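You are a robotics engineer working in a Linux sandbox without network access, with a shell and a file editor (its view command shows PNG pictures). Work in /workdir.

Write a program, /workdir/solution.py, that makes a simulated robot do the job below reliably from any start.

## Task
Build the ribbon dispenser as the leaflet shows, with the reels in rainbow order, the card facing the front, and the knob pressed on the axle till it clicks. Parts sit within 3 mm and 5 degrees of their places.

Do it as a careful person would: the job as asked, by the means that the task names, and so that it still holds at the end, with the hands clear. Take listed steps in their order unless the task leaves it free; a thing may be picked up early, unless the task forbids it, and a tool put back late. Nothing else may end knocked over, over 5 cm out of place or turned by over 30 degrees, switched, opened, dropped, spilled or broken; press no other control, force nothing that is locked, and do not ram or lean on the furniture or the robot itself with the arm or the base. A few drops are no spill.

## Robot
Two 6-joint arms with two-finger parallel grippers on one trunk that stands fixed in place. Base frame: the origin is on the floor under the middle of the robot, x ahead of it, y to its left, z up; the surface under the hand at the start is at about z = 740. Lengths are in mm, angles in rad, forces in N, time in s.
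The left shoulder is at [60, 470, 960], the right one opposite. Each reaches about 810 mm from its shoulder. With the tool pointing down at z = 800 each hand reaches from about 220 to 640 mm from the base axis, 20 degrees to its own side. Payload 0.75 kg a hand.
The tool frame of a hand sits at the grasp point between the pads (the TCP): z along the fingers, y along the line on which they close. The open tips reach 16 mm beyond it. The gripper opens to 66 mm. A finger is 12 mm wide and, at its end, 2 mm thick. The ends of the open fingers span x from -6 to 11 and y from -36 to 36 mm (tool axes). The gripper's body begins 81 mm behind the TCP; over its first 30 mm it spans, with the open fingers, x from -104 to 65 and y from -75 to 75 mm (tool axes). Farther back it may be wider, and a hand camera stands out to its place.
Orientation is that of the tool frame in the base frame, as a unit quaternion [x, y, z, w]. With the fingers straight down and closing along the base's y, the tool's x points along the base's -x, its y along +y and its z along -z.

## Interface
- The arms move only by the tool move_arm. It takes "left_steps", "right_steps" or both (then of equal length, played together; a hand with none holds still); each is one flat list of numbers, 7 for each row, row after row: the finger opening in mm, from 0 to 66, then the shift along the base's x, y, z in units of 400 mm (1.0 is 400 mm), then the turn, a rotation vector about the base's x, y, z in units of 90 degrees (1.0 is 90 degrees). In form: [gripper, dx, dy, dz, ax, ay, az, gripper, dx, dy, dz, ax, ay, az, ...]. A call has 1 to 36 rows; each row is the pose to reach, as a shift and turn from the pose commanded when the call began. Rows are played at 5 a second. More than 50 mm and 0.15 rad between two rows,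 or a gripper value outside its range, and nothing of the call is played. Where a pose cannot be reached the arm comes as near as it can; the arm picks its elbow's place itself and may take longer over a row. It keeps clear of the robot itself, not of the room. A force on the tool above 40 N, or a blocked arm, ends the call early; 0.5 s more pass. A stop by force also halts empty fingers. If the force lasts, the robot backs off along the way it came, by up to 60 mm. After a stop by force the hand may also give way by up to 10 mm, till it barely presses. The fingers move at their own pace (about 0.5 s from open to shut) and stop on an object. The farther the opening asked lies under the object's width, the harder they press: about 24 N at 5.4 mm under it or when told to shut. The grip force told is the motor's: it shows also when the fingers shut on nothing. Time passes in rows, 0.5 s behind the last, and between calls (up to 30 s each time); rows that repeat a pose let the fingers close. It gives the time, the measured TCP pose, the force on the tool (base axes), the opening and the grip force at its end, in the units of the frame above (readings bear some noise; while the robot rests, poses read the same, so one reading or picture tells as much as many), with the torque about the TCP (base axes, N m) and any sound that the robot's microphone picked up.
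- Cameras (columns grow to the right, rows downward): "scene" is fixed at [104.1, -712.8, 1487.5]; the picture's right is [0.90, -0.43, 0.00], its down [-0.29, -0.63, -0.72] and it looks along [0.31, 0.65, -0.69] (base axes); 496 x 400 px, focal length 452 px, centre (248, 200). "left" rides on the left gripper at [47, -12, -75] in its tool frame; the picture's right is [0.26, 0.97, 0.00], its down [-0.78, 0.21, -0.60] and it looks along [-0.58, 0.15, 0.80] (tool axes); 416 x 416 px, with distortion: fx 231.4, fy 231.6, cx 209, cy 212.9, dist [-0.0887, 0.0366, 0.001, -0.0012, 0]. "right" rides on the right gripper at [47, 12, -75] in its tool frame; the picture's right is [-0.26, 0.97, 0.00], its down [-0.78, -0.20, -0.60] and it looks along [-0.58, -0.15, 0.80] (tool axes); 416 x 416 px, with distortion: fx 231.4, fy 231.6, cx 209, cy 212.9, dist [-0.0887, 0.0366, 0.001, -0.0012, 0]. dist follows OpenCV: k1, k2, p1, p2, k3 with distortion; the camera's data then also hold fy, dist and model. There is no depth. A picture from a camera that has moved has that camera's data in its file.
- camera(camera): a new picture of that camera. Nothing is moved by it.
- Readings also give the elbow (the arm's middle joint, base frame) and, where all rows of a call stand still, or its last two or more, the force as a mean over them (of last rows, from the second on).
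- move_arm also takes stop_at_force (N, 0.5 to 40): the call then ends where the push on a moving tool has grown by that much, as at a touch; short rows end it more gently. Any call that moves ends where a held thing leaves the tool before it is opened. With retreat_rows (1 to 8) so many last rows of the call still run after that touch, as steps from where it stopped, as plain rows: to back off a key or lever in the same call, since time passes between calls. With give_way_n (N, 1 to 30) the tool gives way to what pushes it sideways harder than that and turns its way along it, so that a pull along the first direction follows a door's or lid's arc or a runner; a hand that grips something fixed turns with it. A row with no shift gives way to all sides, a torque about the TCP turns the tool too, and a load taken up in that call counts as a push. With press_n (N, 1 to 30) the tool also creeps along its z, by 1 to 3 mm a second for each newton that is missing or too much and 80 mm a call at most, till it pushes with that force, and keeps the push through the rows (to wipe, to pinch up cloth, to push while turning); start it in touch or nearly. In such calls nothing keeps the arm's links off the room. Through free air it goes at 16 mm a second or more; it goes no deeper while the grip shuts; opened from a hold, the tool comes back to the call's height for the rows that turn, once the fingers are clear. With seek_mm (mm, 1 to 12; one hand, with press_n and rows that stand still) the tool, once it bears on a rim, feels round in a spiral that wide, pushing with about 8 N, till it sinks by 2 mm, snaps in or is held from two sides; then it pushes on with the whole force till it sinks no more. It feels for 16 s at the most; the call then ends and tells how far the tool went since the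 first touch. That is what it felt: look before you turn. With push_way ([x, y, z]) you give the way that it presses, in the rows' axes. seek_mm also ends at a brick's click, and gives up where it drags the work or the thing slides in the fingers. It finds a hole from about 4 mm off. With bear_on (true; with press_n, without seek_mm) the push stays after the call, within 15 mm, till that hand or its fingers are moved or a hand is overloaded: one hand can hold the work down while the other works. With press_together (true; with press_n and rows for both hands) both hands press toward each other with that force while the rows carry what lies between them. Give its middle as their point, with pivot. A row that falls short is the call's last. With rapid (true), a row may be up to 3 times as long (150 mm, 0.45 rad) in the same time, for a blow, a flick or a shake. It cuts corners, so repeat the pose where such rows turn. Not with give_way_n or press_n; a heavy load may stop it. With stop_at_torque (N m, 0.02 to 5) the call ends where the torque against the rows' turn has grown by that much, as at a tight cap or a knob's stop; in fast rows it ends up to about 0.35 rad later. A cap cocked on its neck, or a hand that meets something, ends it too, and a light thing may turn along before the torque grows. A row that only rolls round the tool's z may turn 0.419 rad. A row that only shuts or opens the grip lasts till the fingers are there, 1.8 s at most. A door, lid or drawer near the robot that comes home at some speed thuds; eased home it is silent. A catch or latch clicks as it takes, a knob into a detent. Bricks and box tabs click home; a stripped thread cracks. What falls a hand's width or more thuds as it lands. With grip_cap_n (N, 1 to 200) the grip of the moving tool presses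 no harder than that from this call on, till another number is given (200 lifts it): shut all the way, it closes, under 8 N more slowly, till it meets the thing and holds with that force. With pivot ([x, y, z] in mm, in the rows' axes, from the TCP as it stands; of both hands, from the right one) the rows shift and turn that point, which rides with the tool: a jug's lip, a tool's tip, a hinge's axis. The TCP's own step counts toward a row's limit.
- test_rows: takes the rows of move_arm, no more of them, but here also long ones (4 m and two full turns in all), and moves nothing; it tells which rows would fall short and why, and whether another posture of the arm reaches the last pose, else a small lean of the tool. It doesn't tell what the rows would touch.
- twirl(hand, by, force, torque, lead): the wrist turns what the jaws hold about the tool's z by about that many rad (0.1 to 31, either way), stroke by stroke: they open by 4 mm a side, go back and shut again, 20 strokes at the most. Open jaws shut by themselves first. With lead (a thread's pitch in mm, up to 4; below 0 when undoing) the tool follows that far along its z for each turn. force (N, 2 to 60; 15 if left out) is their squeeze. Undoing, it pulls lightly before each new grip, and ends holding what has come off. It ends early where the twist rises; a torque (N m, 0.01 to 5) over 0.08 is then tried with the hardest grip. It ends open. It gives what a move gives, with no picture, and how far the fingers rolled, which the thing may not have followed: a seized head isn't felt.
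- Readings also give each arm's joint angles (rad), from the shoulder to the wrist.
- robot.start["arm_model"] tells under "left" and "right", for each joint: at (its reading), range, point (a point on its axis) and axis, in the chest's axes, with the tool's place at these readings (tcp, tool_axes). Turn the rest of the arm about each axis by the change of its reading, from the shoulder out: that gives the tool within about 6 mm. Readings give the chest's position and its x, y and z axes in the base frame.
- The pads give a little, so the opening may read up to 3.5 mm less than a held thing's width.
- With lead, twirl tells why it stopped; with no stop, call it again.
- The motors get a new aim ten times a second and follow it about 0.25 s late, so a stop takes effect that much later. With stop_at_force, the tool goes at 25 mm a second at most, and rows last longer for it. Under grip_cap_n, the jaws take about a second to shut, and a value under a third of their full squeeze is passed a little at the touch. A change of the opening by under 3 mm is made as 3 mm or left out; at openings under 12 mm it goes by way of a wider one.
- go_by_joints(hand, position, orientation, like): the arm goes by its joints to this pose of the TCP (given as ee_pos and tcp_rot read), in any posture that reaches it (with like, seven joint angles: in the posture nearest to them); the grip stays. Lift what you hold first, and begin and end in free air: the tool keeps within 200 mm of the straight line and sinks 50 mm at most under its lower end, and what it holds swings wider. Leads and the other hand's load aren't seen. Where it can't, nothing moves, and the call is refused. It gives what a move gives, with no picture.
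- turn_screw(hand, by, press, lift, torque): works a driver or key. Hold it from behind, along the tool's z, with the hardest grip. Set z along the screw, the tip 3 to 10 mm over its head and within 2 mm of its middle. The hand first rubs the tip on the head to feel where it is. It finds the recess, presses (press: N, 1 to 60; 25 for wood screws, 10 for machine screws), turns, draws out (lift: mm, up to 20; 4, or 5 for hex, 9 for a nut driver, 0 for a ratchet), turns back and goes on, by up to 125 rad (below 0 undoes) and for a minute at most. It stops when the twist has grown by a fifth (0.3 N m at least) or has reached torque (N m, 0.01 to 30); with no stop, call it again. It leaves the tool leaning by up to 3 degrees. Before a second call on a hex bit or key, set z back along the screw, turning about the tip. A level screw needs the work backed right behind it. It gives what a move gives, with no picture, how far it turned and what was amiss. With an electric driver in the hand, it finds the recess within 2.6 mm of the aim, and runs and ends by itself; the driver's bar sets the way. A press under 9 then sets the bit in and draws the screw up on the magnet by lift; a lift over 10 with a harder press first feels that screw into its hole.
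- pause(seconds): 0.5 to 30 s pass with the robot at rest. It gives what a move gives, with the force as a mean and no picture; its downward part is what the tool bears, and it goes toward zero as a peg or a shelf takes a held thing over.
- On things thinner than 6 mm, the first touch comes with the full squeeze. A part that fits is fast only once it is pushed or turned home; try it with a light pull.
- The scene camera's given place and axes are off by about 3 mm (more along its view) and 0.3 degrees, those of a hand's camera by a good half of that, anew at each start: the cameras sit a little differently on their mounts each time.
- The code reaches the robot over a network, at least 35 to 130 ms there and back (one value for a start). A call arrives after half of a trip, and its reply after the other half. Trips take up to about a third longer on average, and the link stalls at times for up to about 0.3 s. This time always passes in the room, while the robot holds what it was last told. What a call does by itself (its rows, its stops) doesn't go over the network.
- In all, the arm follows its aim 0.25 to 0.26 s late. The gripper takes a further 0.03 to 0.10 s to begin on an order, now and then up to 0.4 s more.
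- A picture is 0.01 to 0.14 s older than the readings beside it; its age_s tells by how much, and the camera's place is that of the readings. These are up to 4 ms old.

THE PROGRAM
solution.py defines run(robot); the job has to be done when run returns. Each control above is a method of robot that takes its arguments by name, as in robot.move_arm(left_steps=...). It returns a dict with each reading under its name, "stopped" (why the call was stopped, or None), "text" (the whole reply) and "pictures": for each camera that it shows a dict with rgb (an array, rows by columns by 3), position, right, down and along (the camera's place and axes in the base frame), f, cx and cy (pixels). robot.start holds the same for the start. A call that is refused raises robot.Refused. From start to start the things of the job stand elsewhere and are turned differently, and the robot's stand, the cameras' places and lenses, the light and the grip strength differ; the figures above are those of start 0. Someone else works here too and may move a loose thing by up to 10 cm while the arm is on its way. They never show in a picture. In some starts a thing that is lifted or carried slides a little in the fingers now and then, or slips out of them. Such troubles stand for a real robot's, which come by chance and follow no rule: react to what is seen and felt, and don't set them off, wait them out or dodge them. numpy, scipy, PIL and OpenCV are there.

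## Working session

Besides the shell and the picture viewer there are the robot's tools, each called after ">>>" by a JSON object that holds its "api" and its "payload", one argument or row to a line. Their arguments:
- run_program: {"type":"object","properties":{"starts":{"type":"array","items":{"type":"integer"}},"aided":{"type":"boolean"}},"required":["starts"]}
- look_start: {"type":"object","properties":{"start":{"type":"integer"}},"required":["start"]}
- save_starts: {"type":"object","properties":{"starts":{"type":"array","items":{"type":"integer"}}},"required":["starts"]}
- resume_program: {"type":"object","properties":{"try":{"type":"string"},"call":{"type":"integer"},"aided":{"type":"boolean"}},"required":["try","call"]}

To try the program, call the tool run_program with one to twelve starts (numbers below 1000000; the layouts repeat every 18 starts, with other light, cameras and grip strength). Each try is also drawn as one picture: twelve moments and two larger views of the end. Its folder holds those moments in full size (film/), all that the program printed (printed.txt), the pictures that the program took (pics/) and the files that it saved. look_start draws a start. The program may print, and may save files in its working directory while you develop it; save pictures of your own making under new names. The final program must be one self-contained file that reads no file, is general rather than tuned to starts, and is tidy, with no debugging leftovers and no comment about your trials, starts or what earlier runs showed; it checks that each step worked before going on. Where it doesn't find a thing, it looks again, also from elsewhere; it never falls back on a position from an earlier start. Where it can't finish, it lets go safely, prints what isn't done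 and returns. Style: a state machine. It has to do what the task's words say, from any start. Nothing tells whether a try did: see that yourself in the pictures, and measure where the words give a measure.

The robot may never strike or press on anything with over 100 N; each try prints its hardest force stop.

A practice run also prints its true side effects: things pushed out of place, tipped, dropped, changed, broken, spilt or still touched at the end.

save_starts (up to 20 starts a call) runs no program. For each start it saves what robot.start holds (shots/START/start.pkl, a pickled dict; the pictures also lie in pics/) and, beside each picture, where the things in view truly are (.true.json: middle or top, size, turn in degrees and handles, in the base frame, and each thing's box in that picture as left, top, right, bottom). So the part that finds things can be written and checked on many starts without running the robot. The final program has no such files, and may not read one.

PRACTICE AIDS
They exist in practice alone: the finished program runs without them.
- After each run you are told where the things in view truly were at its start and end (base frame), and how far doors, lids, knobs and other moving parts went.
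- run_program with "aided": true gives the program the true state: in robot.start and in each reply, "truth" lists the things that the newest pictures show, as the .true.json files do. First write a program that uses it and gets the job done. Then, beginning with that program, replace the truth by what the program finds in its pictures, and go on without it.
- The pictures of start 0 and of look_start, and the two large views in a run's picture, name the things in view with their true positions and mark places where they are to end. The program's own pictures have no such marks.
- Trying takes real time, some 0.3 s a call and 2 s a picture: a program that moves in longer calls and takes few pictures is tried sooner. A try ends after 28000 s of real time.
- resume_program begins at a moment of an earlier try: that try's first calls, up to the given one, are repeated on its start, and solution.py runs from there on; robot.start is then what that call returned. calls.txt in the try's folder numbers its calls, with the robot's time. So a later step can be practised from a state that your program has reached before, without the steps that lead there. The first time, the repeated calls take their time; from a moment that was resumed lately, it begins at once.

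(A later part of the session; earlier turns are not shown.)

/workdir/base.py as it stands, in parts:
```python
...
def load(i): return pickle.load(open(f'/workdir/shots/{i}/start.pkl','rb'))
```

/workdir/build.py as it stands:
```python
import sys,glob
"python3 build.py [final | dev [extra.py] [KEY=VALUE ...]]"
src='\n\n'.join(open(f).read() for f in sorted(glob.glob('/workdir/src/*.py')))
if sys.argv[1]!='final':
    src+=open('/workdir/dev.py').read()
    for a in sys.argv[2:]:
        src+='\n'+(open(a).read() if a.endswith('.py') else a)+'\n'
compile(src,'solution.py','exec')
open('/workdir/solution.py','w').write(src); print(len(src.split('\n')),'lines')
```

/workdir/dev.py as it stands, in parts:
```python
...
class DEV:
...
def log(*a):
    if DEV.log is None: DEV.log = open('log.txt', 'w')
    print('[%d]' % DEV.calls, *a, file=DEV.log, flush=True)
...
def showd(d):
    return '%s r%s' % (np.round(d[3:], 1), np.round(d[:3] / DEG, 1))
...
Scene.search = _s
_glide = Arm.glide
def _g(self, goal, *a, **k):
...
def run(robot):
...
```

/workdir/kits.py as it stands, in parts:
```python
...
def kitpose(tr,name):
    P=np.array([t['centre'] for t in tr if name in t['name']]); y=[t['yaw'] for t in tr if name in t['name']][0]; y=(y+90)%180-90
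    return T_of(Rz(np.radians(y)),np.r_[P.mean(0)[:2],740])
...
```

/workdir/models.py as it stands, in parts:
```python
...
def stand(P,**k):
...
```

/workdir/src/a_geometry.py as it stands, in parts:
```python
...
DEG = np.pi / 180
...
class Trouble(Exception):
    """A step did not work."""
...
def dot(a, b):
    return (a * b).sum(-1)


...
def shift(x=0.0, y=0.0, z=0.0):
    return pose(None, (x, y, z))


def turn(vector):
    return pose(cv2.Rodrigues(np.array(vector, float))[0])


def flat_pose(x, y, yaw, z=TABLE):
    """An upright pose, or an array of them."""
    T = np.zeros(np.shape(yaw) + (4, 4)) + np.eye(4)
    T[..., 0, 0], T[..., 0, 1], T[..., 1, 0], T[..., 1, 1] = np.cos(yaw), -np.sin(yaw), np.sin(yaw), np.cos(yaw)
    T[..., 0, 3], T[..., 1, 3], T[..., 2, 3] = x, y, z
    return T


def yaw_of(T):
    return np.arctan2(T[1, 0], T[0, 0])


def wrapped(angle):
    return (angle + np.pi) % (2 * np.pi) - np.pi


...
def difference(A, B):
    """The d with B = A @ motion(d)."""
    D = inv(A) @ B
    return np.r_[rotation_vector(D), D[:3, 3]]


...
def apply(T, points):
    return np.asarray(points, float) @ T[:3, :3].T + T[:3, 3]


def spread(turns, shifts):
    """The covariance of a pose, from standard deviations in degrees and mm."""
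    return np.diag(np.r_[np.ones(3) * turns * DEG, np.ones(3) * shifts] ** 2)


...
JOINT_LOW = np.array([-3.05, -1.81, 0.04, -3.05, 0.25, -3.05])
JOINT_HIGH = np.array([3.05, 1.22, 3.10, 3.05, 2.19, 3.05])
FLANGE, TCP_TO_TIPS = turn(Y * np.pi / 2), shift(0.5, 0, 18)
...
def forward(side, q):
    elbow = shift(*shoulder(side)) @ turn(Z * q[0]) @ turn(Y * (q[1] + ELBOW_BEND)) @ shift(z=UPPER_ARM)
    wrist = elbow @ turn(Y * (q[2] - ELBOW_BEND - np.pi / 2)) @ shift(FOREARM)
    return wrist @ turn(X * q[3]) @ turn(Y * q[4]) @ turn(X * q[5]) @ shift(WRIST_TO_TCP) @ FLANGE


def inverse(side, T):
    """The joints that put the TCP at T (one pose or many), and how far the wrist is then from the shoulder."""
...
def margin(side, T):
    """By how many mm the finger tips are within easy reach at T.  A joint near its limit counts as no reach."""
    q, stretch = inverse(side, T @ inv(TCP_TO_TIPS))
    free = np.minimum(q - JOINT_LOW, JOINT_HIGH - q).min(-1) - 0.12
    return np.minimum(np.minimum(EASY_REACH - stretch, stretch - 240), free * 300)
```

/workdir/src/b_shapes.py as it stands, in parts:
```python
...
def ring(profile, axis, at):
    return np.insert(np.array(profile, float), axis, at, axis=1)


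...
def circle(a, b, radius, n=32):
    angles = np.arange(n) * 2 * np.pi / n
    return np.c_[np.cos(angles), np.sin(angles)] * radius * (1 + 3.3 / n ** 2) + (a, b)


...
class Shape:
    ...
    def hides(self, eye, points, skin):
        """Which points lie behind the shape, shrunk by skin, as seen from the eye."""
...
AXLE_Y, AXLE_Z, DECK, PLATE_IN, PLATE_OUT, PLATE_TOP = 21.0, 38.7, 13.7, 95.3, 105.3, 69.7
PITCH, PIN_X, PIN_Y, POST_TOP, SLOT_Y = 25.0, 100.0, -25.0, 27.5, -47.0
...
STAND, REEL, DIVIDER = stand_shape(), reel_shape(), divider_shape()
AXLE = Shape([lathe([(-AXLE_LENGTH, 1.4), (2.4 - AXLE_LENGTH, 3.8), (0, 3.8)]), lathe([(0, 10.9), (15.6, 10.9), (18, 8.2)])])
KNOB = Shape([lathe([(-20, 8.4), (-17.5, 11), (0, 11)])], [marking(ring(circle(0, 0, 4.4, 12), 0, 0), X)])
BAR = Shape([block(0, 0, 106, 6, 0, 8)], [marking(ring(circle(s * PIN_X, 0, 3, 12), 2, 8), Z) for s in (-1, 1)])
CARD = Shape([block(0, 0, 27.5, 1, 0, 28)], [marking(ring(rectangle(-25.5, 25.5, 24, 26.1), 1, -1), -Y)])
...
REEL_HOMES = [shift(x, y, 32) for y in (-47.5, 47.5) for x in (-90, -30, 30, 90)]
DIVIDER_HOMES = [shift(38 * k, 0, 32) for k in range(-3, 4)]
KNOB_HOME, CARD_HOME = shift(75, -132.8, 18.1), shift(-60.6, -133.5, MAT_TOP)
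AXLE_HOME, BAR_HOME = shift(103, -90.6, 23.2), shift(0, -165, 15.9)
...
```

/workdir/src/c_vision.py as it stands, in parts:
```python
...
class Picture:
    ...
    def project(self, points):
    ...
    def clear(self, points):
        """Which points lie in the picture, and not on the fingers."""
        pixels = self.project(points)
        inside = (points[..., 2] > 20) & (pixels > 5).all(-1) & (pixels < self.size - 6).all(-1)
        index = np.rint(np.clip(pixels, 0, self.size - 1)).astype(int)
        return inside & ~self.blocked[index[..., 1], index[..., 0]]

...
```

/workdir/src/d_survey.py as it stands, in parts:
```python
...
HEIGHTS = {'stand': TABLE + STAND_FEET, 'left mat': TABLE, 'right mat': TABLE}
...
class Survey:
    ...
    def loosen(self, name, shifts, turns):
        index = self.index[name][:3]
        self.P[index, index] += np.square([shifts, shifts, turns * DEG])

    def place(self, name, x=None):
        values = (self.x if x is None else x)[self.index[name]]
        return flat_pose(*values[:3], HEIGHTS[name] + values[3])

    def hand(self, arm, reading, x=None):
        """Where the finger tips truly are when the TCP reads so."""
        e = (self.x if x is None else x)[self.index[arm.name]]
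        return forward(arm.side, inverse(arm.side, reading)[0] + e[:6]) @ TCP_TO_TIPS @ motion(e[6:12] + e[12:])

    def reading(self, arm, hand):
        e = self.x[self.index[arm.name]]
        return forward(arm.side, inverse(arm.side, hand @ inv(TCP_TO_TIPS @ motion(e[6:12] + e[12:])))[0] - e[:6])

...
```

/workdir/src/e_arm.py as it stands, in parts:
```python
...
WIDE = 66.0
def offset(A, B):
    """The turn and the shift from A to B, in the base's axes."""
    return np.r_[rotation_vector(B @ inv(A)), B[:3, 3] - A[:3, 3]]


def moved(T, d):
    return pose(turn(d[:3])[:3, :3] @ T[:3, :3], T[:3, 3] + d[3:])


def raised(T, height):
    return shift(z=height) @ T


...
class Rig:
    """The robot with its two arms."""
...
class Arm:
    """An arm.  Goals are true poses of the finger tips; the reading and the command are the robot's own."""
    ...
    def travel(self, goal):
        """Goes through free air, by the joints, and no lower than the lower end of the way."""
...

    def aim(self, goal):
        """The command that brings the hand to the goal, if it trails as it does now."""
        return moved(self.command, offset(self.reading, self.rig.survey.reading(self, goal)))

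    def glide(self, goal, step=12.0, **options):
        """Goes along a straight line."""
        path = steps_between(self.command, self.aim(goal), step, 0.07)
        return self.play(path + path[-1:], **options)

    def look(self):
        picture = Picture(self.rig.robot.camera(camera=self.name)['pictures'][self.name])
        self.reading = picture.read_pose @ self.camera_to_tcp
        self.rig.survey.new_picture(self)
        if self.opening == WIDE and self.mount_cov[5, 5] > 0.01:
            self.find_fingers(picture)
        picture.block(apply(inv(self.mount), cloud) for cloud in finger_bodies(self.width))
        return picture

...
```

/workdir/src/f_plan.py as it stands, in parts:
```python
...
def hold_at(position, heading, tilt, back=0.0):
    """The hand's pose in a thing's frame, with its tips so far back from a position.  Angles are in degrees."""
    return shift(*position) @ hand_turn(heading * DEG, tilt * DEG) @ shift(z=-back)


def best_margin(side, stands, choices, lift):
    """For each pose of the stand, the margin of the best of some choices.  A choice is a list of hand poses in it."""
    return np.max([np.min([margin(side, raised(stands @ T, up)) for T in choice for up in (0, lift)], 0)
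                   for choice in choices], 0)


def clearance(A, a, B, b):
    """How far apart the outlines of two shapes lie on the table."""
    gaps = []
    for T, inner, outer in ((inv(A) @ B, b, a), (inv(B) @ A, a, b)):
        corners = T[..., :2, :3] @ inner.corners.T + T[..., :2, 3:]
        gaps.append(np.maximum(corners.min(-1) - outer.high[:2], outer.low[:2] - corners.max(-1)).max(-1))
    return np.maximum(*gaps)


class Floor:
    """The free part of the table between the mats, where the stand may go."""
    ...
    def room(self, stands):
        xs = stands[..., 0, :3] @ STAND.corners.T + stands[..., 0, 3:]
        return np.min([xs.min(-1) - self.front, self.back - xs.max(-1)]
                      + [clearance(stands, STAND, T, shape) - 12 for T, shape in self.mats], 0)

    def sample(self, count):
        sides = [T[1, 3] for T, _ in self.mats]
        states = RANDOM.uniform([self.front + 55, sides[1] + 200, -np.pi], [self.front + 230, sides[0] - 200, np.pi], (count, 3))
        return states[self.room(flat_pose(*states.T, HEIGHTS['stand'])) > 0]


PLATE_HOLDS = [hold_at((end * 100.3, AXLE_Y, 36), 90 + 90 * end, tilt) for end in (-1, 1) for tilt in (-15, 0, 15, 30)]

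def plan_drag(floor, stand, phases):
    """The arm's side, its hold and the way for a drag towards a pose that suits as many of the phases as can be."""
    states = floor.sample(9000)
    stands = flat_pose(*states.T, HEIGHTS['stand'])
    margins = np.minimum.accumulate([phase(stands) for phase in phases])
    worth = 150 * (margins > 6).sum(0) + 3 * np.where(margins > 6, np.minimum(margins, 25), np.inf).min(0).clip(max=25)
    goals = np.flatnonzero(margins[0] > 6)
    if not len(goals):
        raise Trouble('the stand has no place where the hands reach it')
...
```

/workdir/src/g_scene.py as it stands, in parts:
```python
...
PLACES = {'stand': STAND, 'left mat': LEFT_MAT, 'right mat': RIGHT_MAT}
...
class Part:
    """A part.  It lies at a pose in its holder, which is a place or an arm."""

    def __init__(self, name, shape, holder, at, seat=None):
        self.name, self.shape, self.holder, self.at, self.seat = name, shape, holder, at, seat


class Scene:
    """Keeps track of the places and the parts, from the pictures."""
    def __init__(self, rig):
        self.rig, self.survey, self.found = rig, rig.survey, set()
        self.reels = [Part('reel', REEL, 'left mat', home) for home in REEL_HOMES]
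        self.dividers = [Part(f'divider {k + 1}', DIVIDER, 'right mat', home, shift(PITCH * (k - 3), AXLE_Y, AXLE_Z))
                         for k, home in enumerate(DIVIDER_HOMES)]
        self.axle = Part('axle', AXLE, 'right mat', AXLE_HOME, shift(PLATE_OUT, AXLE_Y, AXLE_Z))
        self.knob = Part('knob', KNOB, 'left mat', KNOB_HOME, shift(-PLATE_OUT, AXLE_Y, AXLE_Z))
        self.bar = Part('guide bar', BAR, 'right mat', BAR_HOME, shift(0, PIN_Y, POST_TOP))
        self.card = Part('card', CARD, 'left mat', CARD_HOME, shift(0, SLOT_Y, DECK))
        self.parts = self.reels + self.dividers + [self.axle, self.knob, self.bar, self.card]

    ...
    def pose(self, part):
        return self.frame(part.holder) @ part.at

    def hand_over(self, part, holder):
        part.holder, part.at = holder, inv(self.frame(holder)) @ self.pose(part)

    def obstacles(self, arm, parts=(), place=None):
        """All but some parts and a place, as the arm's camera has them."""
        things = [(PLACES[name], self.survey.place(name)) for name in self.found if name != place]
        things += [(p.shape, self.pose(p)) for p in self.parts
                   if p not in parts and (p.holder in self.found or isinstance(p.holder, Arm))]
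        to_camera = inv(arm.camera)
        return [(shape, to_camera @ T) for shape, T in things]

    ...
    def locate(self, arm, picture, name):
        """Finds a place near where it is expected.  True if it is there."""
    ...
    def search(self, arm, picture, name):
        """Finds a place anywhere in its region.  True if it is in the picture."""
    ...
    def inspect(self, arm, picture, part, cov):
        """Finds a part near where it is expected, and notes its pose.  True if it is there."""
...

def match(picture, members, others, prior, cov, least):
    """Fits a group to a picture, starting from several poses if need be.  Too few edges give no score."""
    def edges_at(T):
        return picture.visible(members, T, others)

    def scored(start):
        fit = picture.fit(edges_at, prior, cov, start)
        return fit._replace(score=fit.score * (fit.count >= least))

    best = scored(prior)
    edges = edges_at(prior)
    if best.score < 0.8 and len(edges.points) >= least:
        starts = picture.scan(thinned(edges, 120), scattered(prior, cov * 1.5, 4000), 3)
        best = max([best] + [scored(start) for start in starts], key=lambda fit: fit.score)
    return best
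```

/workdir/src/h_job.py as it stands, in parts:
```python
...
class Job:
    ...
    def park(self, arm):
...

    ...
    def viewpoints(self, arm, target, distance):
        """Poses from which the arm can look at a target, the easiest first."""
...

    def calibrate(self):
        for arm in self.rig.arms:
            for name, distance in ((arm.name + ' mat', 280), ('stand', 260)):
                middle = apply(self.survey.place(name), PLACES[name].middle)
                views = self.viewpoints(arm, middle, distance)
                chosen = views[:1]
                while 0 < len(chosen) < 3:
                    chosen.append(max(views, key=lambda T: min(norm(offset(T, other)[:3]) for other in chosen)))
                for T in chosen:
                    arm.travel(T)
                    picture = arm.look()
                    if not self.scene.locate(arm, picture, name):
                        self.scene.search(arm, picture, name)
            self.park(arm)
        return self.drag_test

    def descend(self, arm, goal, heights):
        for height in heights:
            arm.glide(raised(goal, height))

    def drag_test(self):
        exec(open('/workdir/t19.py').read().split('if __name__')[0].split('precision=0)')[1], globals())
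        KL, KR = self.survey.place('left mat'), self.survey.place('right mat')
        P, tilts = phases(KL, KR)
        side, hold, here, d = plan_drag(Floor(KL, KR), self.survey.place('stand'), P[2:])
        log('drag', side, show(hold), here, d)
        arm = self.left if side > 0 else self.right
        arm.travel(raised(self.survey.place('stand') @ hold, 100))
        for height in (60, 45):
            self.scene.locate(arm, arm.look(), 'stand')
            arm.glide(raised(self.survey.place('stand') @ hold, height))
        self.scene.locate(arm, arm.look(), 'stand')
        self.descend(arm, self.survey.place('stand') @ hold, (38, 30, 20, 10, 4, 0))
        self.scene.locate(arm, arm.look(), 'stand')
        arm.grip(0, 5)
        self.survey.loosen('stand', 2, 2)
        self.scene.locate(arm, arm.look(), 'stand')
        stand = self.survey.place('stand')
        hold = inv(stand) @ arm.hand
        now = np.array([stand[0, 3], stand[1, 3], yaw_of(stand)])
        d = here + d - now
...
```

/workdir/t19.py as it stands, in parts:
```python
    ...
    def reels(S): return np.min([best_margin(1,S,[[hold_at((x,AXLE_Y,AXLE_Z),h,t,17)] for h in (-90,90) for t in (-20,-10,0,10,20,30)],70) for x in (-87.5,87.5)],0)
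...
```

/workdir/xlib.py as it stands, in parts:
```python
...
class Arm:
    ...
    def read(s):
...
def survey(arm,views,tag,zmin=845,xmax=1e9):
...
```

View /workdir/runs/009_start0/film.png

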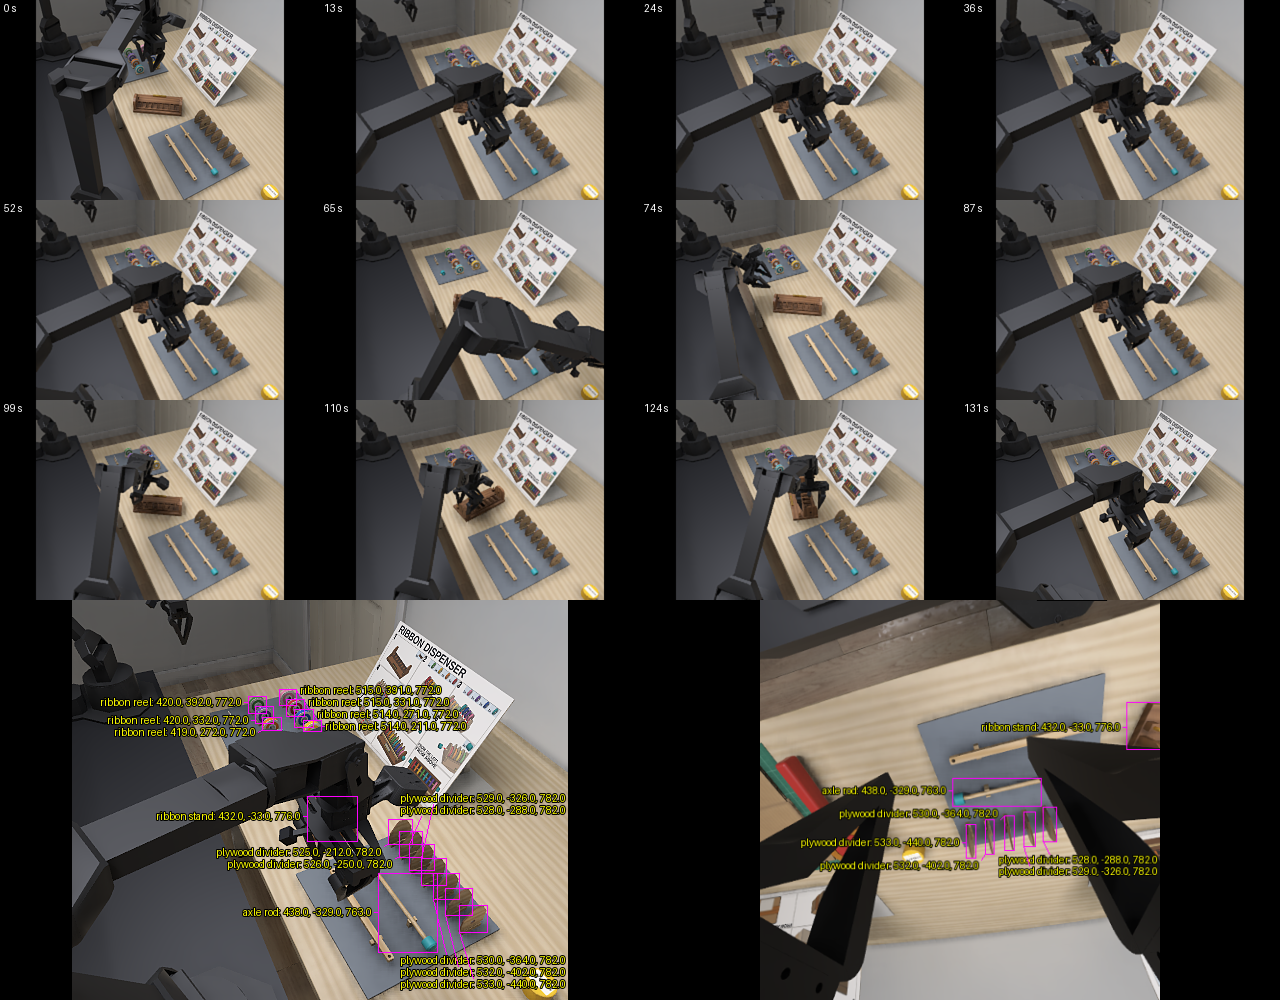

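```bash
cd /workdir && cat > lib.py <<'EOF'
import pickle,time,json,sys,glob,os
exec('\n'.join(open(f).read() for f in sorted(glob.glob('/workdir/src/*.py'))))
np.set_printoptions(suppress=True,linewidth=200,precision=1)
def readT(r,n): return pose(Rotation.from_quat(r[n+'_tcp_rot']).as_matrix(),r[n+'_ee_pos'])
def moves(run):
    "(call, arm, side, cmd, read before, read after, reply, kwargs)"
    rec=pickle.load(open(run+'/rec.pkl','rb')); st=int(run.split('start')[1])
    out=[]; cmd={}; prev={}
    for c,name,k,r in rec:
        if name!='move_arm': continue
        for n,side in (('left',1),('right',-1)):
            if n+'_steps' in k and '_cmd' in r and n in prev: out.append((c,n,side,r['_cmd'][n],prev[n],readT(r,n),r,k))
            prev[n]=readT(r,n)
    return out
EOF
python3 - <<'EOF'
s=open('/workdir/dev.py').read()
s=s.replace("_glide = Arm.glide","""_play = Rig.play
def _pl(self, paths, **o):
    r = _play(self, paths, **o); DEV.rec[-1][3]['_cmd'] = {a.name: a.command for a in self.arms}
    return r
Rig.play = _pl
_glide = Arm.glide""")
open('/workdir/dev.py','w').write(s)
EOF
cat > t20.py <<'EOF'
from lib import *
rec=pickle.load(open('runs/009_start0/rec.pkl','rb')); s=pickle.load(open('shots/0/start.pkl','rb'))
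cmd={n:readT(s,n) for n in ('left','right')}; prev=dict(cmd)
for c,name,k,r in rec:
    if name!='move_arm': continue
    for n,side in (('left',1),('right',-1)):
        if n+'_steps' in k:
            row=np.array(k[n+'_steps'][-6:]); cmd[n]=moved(cmd[n],np.r_[row[3:]*np.pi/2,row[:3]*400])
            q=inverse(side,readT(r,n))[0]
            if c>33: print(c,n[0],'dq',np.round((q-inverse(side,prev[n])[0])*1e3),'lead',np.round((inverse(side,cmd[n])[0]-q)*1e3))
        prev[n]=readT(r,n)
EOF
python3 t20.py
```

```text
34 r dq [  -15. -1391.  1247.  -820.  -178.  2269.] lead [ 11.   1.  11. -12. -17.  15.]
35 r dq [ 627. 1099. -973.  242.  -96. 1128.] lead [ -2.  20. -30.  18.   6.  -6.]
37 r dq [ -1.  65.  15.  31. -97. -35.] lead [ -5.  21. -19.  13.   9. -11.]
39 r dq [ -1.  24.  24.  -3. -29. -11.] lead [ -8.  20. -16.  17.   5. -16.]
41 r dq [ -4.  12.   7.   3. -14. -10.] lead [ -7.  16. -14.  15.  -0. -12.]
42 r dq [  0.   9.   7.   1. -23.   1.] lead [ -4.  15. -11.  16.  -1. -12.]
43 r dq [ -0.  12.  13.   7. -26.  -6.] lead [ -0.  19. -15.  13.   2. -13.]
44 r dq [  4.  22.   2.  -1. -19.  -5.] lead [ -1.  17. -16.  14.   3. -16.]
45 r dq [ -0.   8.   0.   3. -11. -11.] lead [ -1.  17. -15.  13.   2. -11.]
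46 r dq [  1.   5.   8.   1. -15.  -3.] lead [ -2.  19. -19.  12.   8.  -6.]
48 r dq [-1.  2.  1.  5. -1. -4.] lead [ -1.  17. -21.   8.   9.  -2.]
50 r dq [ 0.  1. -2. -1.  3.  1.] lead [ -1.   9. -20.   8.  14.  -1.]
51 r dq [  -6.  -15.   31.   -7.   30. -157.] lead [ -4.  -0. -20.  -3.  26. -24.]
52 r dq [ -18.  -15.   30.  -32.   44. -218.] lead [ -3.  -7. -26.  -6.  27. -17.]
53 r dq [ -20.   -3.    5.  -37.   44. -184.] lead [  0. -18. -22.  -3.  18. -13.]
54 r dq [ -17.   -6.    8.  -36.   29. -180.] lead [  0. -25. -22.  -3.  14. -15.]
55 r dq [ -22.   -4.    2.  -41.   29. -191.] lead [  3. -24. -30.  -8.  12. -11.]
56 r dq [ -18.   -1.  -18.  -49.   21. -187.] lead [  4. -13. -38. -13.  15.  -5.]
57 r dq [ -18.   -1.  -34.  -58.   22. -178.] lead [  4.  14. -39. -15.  17.  -4.]
58 r dq [ -18.   47.  -54.  -62.   32. -169.] lead [  7.  14. -28. -14.   6. -12.]
59 r dq [ -14.   26.  -41.  -48.    6. -195.] lead [ 10.  15. -28. -17.   5.  -8.]
60 r dq [ -10.   37.  -69.  -51.   16. -183.] lead [ 10.  13. -26. -17.   0.  -6.]
61 r dq [-0.  8. -5. -2.  1. -2.] lead [ 11.  10. -20. -17.  -8.   2.]
63 r dq [ 3.  2. -5. -1. -1. -9.] lead [  8.   8. -15. -16.  -7.  11.]
65 r dq [-0. -1.  1.  2.  6. 13.] lead [  7.  -8. -13. -18.   4.  17.]
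66 r dq [ -0. -10. -16.   0.  53.   0.] lead [  4. -31. -19. -18.   2.  17.]
67 r dq [ -3. -44. -35.   2.  55.   1.] lead [  3. -33. -14. -19.  -7.   9.]
68 r dq [ -3. -55. -86.   0. 131. -27.] lead [  5. -35. -11. -19.  -7.   9.]
70 r dq [ -465. -1215.  1179.   132.  -190.   809.] lead [ 12.  -3.  13.  -9. -15.  21.]
```

```bash
cd /workdir && python3 - <<'EOF'
s=open('src/e_arm.py').read()
old=s[s.index('    def aim(self, goal):'):s.index('    def glide(')]
new='''    def aim(self, goal):
        """The command that brings the hand to the goal, if it trails as it does now.

        The shoulder has much friction, so where it has to turn back its lead is changed over at once.
        """
        now, end, command = (inverse(self.side, T)[0] for T in (self.reading, self.rig.survey.reading(self, goal), self.command))
        lead = command - now
        if end[1] > now[1] + 0.005:
            lead[1] = max(lead[1], 0.012)
        elif end[1] < now[1] - 0.005:
            lead[1] = min(lead[1], -0.024)
        return forward(self.side, np.clip(end + lead, JOINT_LOW, JOINT_HIGH))

'''
s=s.replace(old,new)
s=s.replace('''    def look(self):''','''    def settle(self, goal, within, tries=6):
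        """Nudges the hand till it is at the goal, within so many mm along each of its own axes."""
        for _ in range(tries):
            if (np.abs(difference(goal, self.hand)[3:]) < within).all():
                break
            self.glide(goal)

    def look(self):''')
open('src/e_arm.py','w').write(s)

s=open('src/f_plan.py').read()
old=s[s.index('def best_margin('):s.index('def clearance(')]
new='''class Kind:
    """How parts of one kind are handled.  The holds are by tilt, the preferred one first."""

    def __init__(self, shape, width, lift, holds, spins=False, flips=False, rolls=False, stations=(0,)):
        self.shape, self.width, self.lift, self.holds = shape, width, lift, holds
        self.spins, self.flips, self.rolls, self.stations = spins, flips, rolls, stations

    def like(self, T, other):
        """Of the poses that look the same as T, the one that is turned most like the other."""
        poses = [T, T @ turn(Z * np.pi)][:1 + self.flips]
        if self.spins:
            turns = [inv(P) @ other for P in poses]
            poses = [P @ turn(X * np.arctan2(R[2, 1] - R[1, 2], R[1, 1] + R[2, 2])) for P, R in zip(poses, turns)]
        return min(poses, key=lambda P: norm(difference(P, other)[:3]))

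    def ease(self, side, T, hold, stations=(0,)):
        """The least margin of a hold on a part at T, lifted too, and at the stations along its x."""
        return np.min([margin(side, raised(T @ shift(x) @ hold, up)) for x in stations for up in (0, self.lift)], 0)

    def ways(self, side, T):
        """The pairs of holds, to take a part from T and to put it down, each with the cost of its tilts."""
        ranked = [(rank, tilt, hold) for rank, (tilt, holds) in enumerate(self.holds.items()) for hold in holds]
        takes = [(rank - min(self.ease(side, T, hold), 20) / 4, tilt, hold) for rank, tilt, hold in ranked
                 if self.ease(side, T, hold) > -8]
        ways = []
        for rank, tilt, hold in ranked:
            fitting = [take for take in takes if self.rolls or take[1] == tilt]
            if fitting:
                cost, _, take = min(fitting, key=lambda entry: entry[0])
                ways.append((cost + rank, take, hold))
        return ways


def holds(position, headings, tilts, back=0.0):
    return {tilt: [hold_at(position, heading, tilt, back) for heading in headings] for tilt in tilts}


REEL_KIND = Kind(REEL, 14.1, 75, holds((0, 0, 0), (90, -90), (10, 20, 0, 30, -10, 40, -20), 15), True, True, True)
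END_REEL_KIND = Kind(REEL, 14.1, 75, holds((0, 0, 0), (90, -90), (0, 10, 20, -10, 30, -20, 40), 18), True, True, True)
DIVIDER_KIND = Kind(DIVIDER, 3, 85, holds((0, 0, 33), (90, -90), (10, 15, 5, 20, 0, 25, 30, -10, 35, 40, -20)), flips=True)
AXLE_KIND = Kind(AXLE, 21.8, 30, holds((10, 0, -4), (180,), (25, 30, 20, 35, 40)), spins=True, stations=(0, 240))
KNOB_KIND = Kind(KNOB, 22, 30, holds((-11, 0, -4), (0,), (40, 35, 30, 25, 20)), spins=True, stations=(0, -40))
BAR_KIND = Kind(BAR, 12, 65, holds((0, 0, 2), (180, 0), (10, 20, 0, 30)), flips=True)
CARD_KIND = Kind(CARD, 2, 70, holds((0, 0, 19), (0,), (10, 20, 0, 30)))


'''
s=s.replace(old,new)
old=s[s.index('def plan_drag('):]
new='''def plan_drag(floor, stand, steps):
    """The arm's side, its hold and the way for a drag towards a pose that suits as many of the next steps as can be.

    A step gives its margin for each of many poses of the stand.
    """
    states = floor.sample(9000)
    stands = flat_pose(*states.T, HEIGHTS['stand'])
    least, worth, goals = np.full(len(states), 25.0), np.zeros(len(states)), np.arange(len(states))
    for k, step in enumerate(steps):
        margins = step(stands[goals])
        goals, margins = goals[margins > 5], margins[margins > 5]
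        if not len(goals):
            break
        least[goals] = np.minimum(least[goals], margins)
        worth[goals] = 100 + 30 * k + 4 * least[goals]
    goals = np.argsort(-worth)[:min(400, np.count_nonzero(worth))]
    if not len(goals):
        raise Trouble('the stand has no place where the hands reach it')

    def ways(origins, ends):
        d = ends - origins
        d[..., 2] = wrapped(d[..., 2])
        return d

    lever = np.array([1, 1, 150])
    cost = (norm(ways(states[:, None], states[goals]) * lever, axis=2) - worth[goals]).min(1)
    cost = np.where(worth > 0, -worth, cost + 150)
    here = np.array([stand[0, 3], stand[1, 3], yaw_of(stand)])
    d = ways(here, states)
    cost += 0.15 * norm(d * lever, axis=1)
    paths = flat_pose(*(here + d * np.linspace(0, 1, 13)[:, None, None]).transpose(2, 0, 1), HEIGHTS['stand'])
    free = floor.room(paths).min(0) >= min(0, floor.room(stand)) - 1
    paths, cost, d = paths[:, free], cost[free], d[free]
    best = None
    for side in (1, -1):
        for hold in PLATE_HOLDS:
            if free.any() and min(margin(side, raised(stand @ hold, up)) for up in (0, 60)) > 0:
                ease = np.minimum(margin(side, paths @ hold).min(0), margin(side, raised(paths[-1] @ hold, 60)))
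                joints = inverse(side, paths @ hold @ inv(TCP_TO_TIPS))[0]
                ease[np.abs(np.diff(joints, axis=0)).max((0, 2)) > 1] = -1
                total = np.where(ease > 0, cost - np.minimum(ease, 25), np.inf)
                if np.isfinite(total.min()) and (best is None or total.min() < best[0]):
                    best = total.min(), side, hold, here + d[total.argmin()]
    if best is None:
        raise Trouble('no hand can take hold of the stand')
    return best[1:]
'''
s=s.replace(old,new)
open('src/f_plan.py','w').write(s)

s=open('src/g_scene.py').read()
s=s.replace('''    def __init__(self, name, shape, holder, at, seat=None):
        self.name, self.shape, self.holder, self.at, self.seat = name, shape, holder, at, seat
''','''    def __init__(self, name, kind, arm, home, seat=None):
        self.name, self.kind, self.shape, self.arm, self.seat = name, kind, kind.shape, arm, seat
        self.holder, self.at, self.home = arm.name + ' mat', home, home
''')
old=s[s.index("        self.reels = [Part"):s.index("        self.parts = self.reels")]
new='''        left, right = rig.arms
        self.reels = [Part('reel', REEL_KIND, left, home) for home in REEL_HOMES]
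        self.dividers = [Part(f'divider {k + 1}', DIVIDER_KIND, right, home, shift(PITCH * (k - 3), AXLE_Y, AXLE_Z))
                         for k, home in enumerate(DIVIDER_HOMES)]
        self.axle = Part('axle', AXLE_KIND, right, AXLE_HOME, shift(PLATE_OUT, AXLE_Y, AXLE_Z))
        self.knob = Part('knob', KNOB_KIND, left, KNOB_HOME, shift(-PLATE_OUT, AXLE_Y, AXLE_Z))
        self.bar = Part('guide bar', BAR_KIND, right, BAR_HOME, shift(0, PIN_Y, POST_TOP))
        self.card = Part('card', CARD_KIND, left, CARD_HOME, shift(0, SLOT_Y, DECK))
'''
s=s.replace(old,new)
s=s.replace('''

def match(picture''','''
    def ribbon_colour(self, arm, picture, reel):
        """The mean colour of what shows of a reel's ribbon, as a list of one; empty if too little shows."""
        around = np.vstack([ring(circle(0, 0, 24.2, 48), 0, x) for x in (-3, 0, 3)])
        T = inv(arm.camera) @ self.pose(reel)
        points = apply(T, around)
        outward = (around * (0, 1, 1)) @ T[:3, :3].T / 24.2
        shown = picture.clear(points) & (dot(outward, points) < -0.5 * norm(points, axis=1))
        for shape, at in self.obstacles(arm, [reel]):
            shown &= ~shape.hides(inv(at)[:3, 3], apply(inv(at), points), -2.0)
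        return [np.median(picture.sample(picture.project(points[shown])[None])[0], 0)] if shown.sum() > 12 else []


def match(picture''')
open('src/g_scene.py','w').write(s)
EOF
cat > t21.py <<'EOF'
from lib import *
from kits import kitpose
class A: pass
L=A();L.name='left';L.side=1;R=A();R.name='right';R.side=-1
rig=A();rig.arms=L,R;rig.survey=None
for i in range(18):
    tr=json.load(open(f'shots/{i}/pics/000_scene.true.json'))['things']; K={'left mat':kitpose(tr,'reel')@turn(-Z*np.pi/2),'right mat':kitpose(tr,'divider')@turn(-Z*np.pi/2)}; st=[t for t in tr if 'stand' in t['name']][0]
    S=flat_pose(*st['centre'][:2],st['yaw']*DEG,741.5); F=Floor(*K.values()); t=time.time(); sc=Scene(rig)
    rs=[sc.reels[k] for k in (5,2,7,0,3,6,1,4)]
    for k,r in enumerate(rs): r.seat=shift(25*k-87.5,AXLE_Y,AXLE_Z); r.kind=END_REEL_KIND if k in(0,7) else REEL_KIND
    def step(p):
        W=p.kind.ways(p.arm.side,K[p.holder]@p.at)
        if not W: print('NOWAY',p.name,end=' '); return lambda S:np.zeros(S.shape[:-2])+50
        return lambda S:np.max([p.kind.ease(p.arm.side,S@p.seat,h,p.kind.stations) for _,_,h in W],0)
    P=[step(p) for p in rs+sc.parts[8:]]
    print(i,np.r_[S[:2,3],yaw_of(S)/DEG].round(),end=': '); N=0
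    for k in range(19):
        n=0
        while P[k](S)<0 and n<6:
            try: side,hold,end=plan_drag(F,S,P[k:])
            except Trouble as e: print(e,end=' '); break
            S=flat_pose(*end,741.5); n+=1; N+=1; print('%d'%k+'LR'[side<0],np.r_[S[:2,3],yaw_of(S)/DEG].round().astype(int),end=' ')
    print(N,round(time.time()-t,1))
EOF
OMP_NUM_THREADS=1 python3 t21.py
```

```text
0 [409. -47. 149.]: 0L [403   7 179] 16R [ 416  -13 -117] 2 1.5
1 [ 499.  -89. -166.]: 0R [ 456  -85 -147] 8R [412 -94 -85] 2 0.7
2 [ 435. -125.  -22.]: 2R [406 -99  12] 15R [435 -90 -73] 2 0.9
3 [ 503.  -91. -154.]: 0R [ 470  -68 -148] 8R [526 -93 -88] 18R [443 -76 -93] 3 0.7
4 [ 540. -135.  -82.]: 0R [ 439 -116  -90] 2R [ 503 -155   30] 2R [ 463 -132   41] 13R [ 493 -144  -77] 18R [ 405 -117  -90] 5 1.4
5 [514.  79.   3.]: 9L [441  30 -69] 1 0.7
6 [444. -39. -62.]: 2R [ 403  -41 -162] 16R [ 408  -31 -116] 2 0.9
7 [412. -81. 105.]: 0L [366  -3 167] 16R [ 356  -31 -127] 2 1.4
8 [ 437. -110.   54.]: 14R [399 -88 -62] 1 0.5
9 [484. -16.  57.]: 10R [393 -62 -73] 1 0.6
10 [ 546.   30. -159.]: 0R [ 521   35 -153] 8R [521 -35 161] 16R [ 498   26 -103] 3 1.4
11 [409.  12. 161.]: 0L [390  18 171] 16L [ 358   36 -136] 2 1.4
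12 [478.  65.  34.]: 9L [452  18 -15] 14L [451  73 -51] 15L [407  77 -83] 3 1.2
13 [ 385. -105.   38.]: 15R [ 373 -102  -58] 1 0.6
14 [ 425. -132.   55.]: 0R [ 414 -106   15] 15R [ 418 -154  -68] 18L [ 402 -112  -76] 3 1.3
15 [512. -54. -11.]: 3R [507 -30  17] 11R [495 -57  -5] 13L [517 -32 -46] 15L [512 -37 -46] 15L [544 -31 -55] 15L [534 -27 -82] 6 1.1
16 [444.  34. -56.]: 4L [410 -30   0] 15L [430  38 -70] 2 0.9
17 [ 493. -130.  162.]: 0R [ 476  -83 -145] 8R [ 443 -110  -98] 18R [423 -91 -94] 3 0.8
```

```bash
cd /workdir && python3 - <<'EOF'
s=open('src/h_job.py').read()
i=s.index("    def calibrate(self):")
s=s[:i]+'''    def calibrate(self):
        """Looks at the mats and the stand from several sides, and tells the reels by their colours."""
        colours = {reel: [] for reel in self.scene.reels}
        for arm in self.rig.arms:
            for name, distance in ((arm.name + ' mat', 280), ('stand', 260)):
                middle = apply(self.survey.place(name), PLACES[name].middle)
                views = self.viewpoints(arm, middle, distance)
                chosen = views[:1]
                while 0 < len(chosen) < 3:
                    chosen.append(max(views, key=lambda T: min(norm(offset(T, other)[:3]) for other in chosen)))
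                for T in chosen:
                    arm.travel(T)
                    picture = arm.look()
                    if (self.scene.locate(arm, picture, name) or self.scene.search(arm, picture, name)) and name == 'left mat':
                        for reel in colours:
                            colours[reel] += self.scene.ribbon_colour(arm, picture, reel)
            self.park(arm)
        seen = np.array([np.median(samples, 0) for samples in colours.values()])
        log('colours', seen.round().tolist(), [len(c) for c in colours.values()])
        reels = [self.scene.reels[k] for k in (5 + 1, 1, 4, 3, 0, 5, 2, 7)]
        for k, reel in enumerate(reels):
            reel.name, reel.seat = f'reel {k}', shift(PITCH * (k - 3.5), AXLE_Y, AXLE_Z)
        reels[0].kind = reels[-1].kind = END_REEL_KIND
        self.todo = reels + self.scene.parts[8:]
        return self.choose

    def see(self, arm, place, part=None, cov=None):
        """Takes a picture and finds a place in it, and a part."""
        picture = arm.look()
        found = self.scene.locate(arm, picture, place)
        return found and (part is None or self.scene.inspect(arm, picture, part, cov))

    # ------------------------------------------------------------ the order of work

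    def ease(self, part):
        """The function that gives, for poses of the stand, the margin with which a part can be put in."""
        ways = part.kind.ways(part.arm.side, self.scene.pose(part))
        if not ways:
            raise Trouble(f'the {part.name} is out of reach')
        return lambda stands: np.max([part.kind.ease(part.arm.side, stands @ part.seat, hold, part.kind.stations)
                                      for _, _, hold in ways], 0)

    def choose(self):
        if not self.todo:
            return None
        if self.ease(self.todo[0])(self.survey.place('stand')) < 0:
            return self.drag_stand
        return self.take

    def use(self, arm):
        """Clears the other arm out of the way."""
        other = self.right if arm is self.left else self.left
        if other.hand[1, 3] * other.side < 380:
            self.park(other)
        return arm

    def descend(self, arm, goal, heights):
        for height in heights:
            arm.glide(raised(goal, height))

    # ------------------------------------------------------------ moving the stand

    def drag_stand(self):
        """Drags the stand by an end plate to where the hands reach it."""
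        floor = Floor(self.survey.place('left mat'), self.survey.place('right mat'))
        side, hold, end = plan_drag(floor, self.survey.place('stand'), [self.ease(part) for part in self.todo])
        arm = self.use(self.left if side > 0 else self.right)
        arm.opening = WIDE
        arm.travel(raised(self.survey.place('stand') @ hold, 100))
        for height in (60, 42):
            self.survey.loosen('stand', 1, 0.5)
            self.see(arm, 'stand')
            arm.glide(raised(self.survey.place('stand') @ hold, height))
        self.descend(arm, self.survey.place('stand') @ hold, (30, 20, 10, 0))
        arm.grip(0, 4)
        self.survey.loosen('stand', 2, 2)
        self.see(arm, 'stand')
        stand = self.survey.place('stand')
        grip, now = inv(stand) @ arm.hand, np.array([stand[0, 3], stand[1, 3], yaw_of(stand)])
        d = np.r_[end[:2] - now[:2], wrapped(end[2] - now[2])]
        for share in np.linspace(0, 1, int(norm(d * [1, 1, 150]) / 30) + 2):
            arm.glide(flat_pose(*(now + d * share), HEIGHTS['stand'] + 3) @ grip)
        arm.glide(flat_pose(*end, HEIGHTS['stand']) @ grip)
        arm.grip(WIDE)
        self.survey.put('stand', arm.hand @ inv(grip), 4, 3)
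        self.descend(arm, arm.hand, (12, 30, 60, 100))
        self.see(arm, 'stand')
        return self.choose

    # ------------------------------------------------------------ the parts

    def take(self):
        part = self.todo[0]
        arm, kind, holder = self.use(part.arm), part.kind, part.holder
        seat = self.survey.place('stand') @ part.seat
        _, hold, self.hold = min(kind.ways(arm.side, self.scene.pose(part)), key=lambda way: way[0] - min(
            kind.ease(arm.side, seat, way[2], kind.stations), 20) / 2)

        def goal():
            T = self.scene.pose(part)
            return flat_pose(T[0, 3], T[1, 3], yaw_of(T), T[2, 3]) @ hold

        arm.opening = WIDE
        arm.travel(raised(goal(), max(kind.lift, 70)))
        for height in (40, 28):
            self.see(arm, holder, part, spread(1.5, 1.5))
            arm.glide(raised(goal(), height))
            arm.opening = kind.width + 20
        self.descend(arm, goal(), (14, 5, 0))
        arm.settle(goal(), (1.5, 1, 1))
        arm.grip(0, 4)
        self.scene.hand_over(part, arm)
        part.at[1, 3] -= (part.at @ np.r_[hold[:3, 3], 1])[1]
        self.descend(arm, arm.hand, (10, 25, kind.lift))
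        self.scene.inspect(arm, arm.look(), part, spread(3, 1.5))
        return self.put

    def carried_to(self, part, target):
        """The pose of the hand that has the part at a target, held about as planned."""
        return part.kind.like(target, target @ self.hold @ part.at) @ inv(part.at)

    def put(self):
        part = self.todo[0]
        arm, kind = part.arm, part.kind

        def goal():
            return self.carried_to(part, self.survey.place('stand') @ part.seat)

        arm.travel(raised(goal(), kind.lift))
        end = kind is END_REEL_KIND
        aside = shift(*self.survey.place('stand')[:3, 0] * -np.sign(part.seat[0, 3]) * (0.7 if end else 0))
        for height in (kind.lift - 15, 40, 22):
            self.survey.loosen('stand', 1, 0.5)
            self.see(arm, 'stand', part, spread(1.5, 0.7))
            arm.glide(aside @ raised(goal(), height))
        self.see(arm, 'stand', part, spread(1.5, 0.7))
        self.descend(arm, aside @ goal(), (18, 15) if end else (16, 13))
        arm.settle(aside @ raised(goal(), 15 if end else 13), (1, 0.6, 1.5))
        if not end:
            self.descend(arm, goal(), (8, 4, 1))
        self.see(arm, 'stand', part, spread(1.5, 0.7))
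        arm.grip(arm.width + 6)
        part.holder, part.at = 'stand', kind.like(part.seat, inv(self.survey.place('stand')) @ self.scene.pose(part))
        self.descend(arm, arm.hand, (8, 20))
        arm.opening = WIDE
        arm.glide(raised(arm.hand, 30))
        self.survey.loosen('stand', 1, 0.5)
        self.see(arm, 'stand', part, spread(2, 1.5))
        log('SEATED', part.name, showd(difference(kind.like(part.seat, part.at), part.at)))
        arm.glide(raised(arm.hand, 30))
        self.todo.pop(0)
        return self.choose
'''
open('src/h_job.py','w').write(s)
EOF
python3 build.py dev "STOP=lambda j,s: s=='choose' and len(j.todo)<=16"
```

```text
1306 lines
```

>>> {"api": "run_program", "payload": {
  "starts": [9]
}}

```text
start 9: the program ran to its end; ended at 195 s after 137 calls; force stops 0; side effects: none; picture: runs/010_start9/film.png
truly, at the start (base frame, mm): ribbon stand middle [484.0, -16.0, 776.0], turned 57.0 degrees; ribbon reel middle [533.0, 289.0, 772.0], turned -179.0 degrees; ribbon reel middle [439.0, 227.0, 772.0], turned -179.0 degrees; ribbon reel middle [535.0, 169.0, 772.0], turned -179.0 degrees; ribbon reel middle [437.0, 347.0, 772.0], turned -179.0 degrees; ribbon reel middle [440.0, 167.0, 772.0], turned -179.0 degrees; ribbon reel middle [534.0, 229.0, 772.0], turned -179.0 degrees; ribbon reel middle [438.0, 287.0, 772.0], turned -179.0 degrees; ribbon reel middle [532.0, 349.0, 772.0], turned -179.0 degrees; plywood divider middle [530.0, -214.0, 782.0], turned 2.0 degrees; plywood divider middle [531.0, -252.0, 782.0], turned 2.0 degrees; plywood divider middle [532.0, -290.0, 782.0], turned 2.0 degrees; plywood divider middle [533.0, -328.0, 782.0], turned 2.0 degrees; plywood divider middle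 [534.0, -366.0, 782.0], turned 2.0 degrees; plywood divider middle [535.0, -404.0, 782.0], turned 2.0 degrees; plywood divider middle [536.0, -442.0, 782.0], turned 2.0 degrees
truly, at the end (base frame, mm): ribbon stand middle [484.0, -16.0, 776.0], turned 57.0 degrees; ribbon reel middle [533.0, 289.0, 772.0], turned -179.0 degrees; ribbon reel middle [439.0, 227.0, 772.0], turned -179.0 degrees; ribbon reel middle [535.0, 169.0, 773.0], turned -179.0 degrees; ribbon reel middle [437.0, 347.0, 772.0], turned -179.0 degrees; ribbon reel middle [440.0, 167.0, 772.0], turned -179.0 degrees; ribbon reel middle [420.0, -79.0, 780.0], turned -33.0 degrees; ribbon reel middle [432.0, -56.0, 780.0], turned -33.0 degrees; ribbon reel middle [445.0, -35.0, 780.0], turned -33.0 degrees; plywood divider middle [531.0, -252.0, 782.0], turned 2.0 degrees; plywood divider middle [532.0, -290.0, 782.0], turned 2.0 degrees; plywood divider middle [533.0, -328.0, 782.0], turned 2.0 degrees; plywood divider middle [534.0, -366.0, 782.0], turned 2.0 degrees; plywood divider middle [535.0, -404.0, 782.0], turned 2.0 degrees; plywood divider middle [536.0, -442.0, 782.0], turned 2.0 degrees; axle rod middle [442.0, -330.0, 763.0], turned -178.0 degrees
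calls 137 sim 195 s, real 77 s
```

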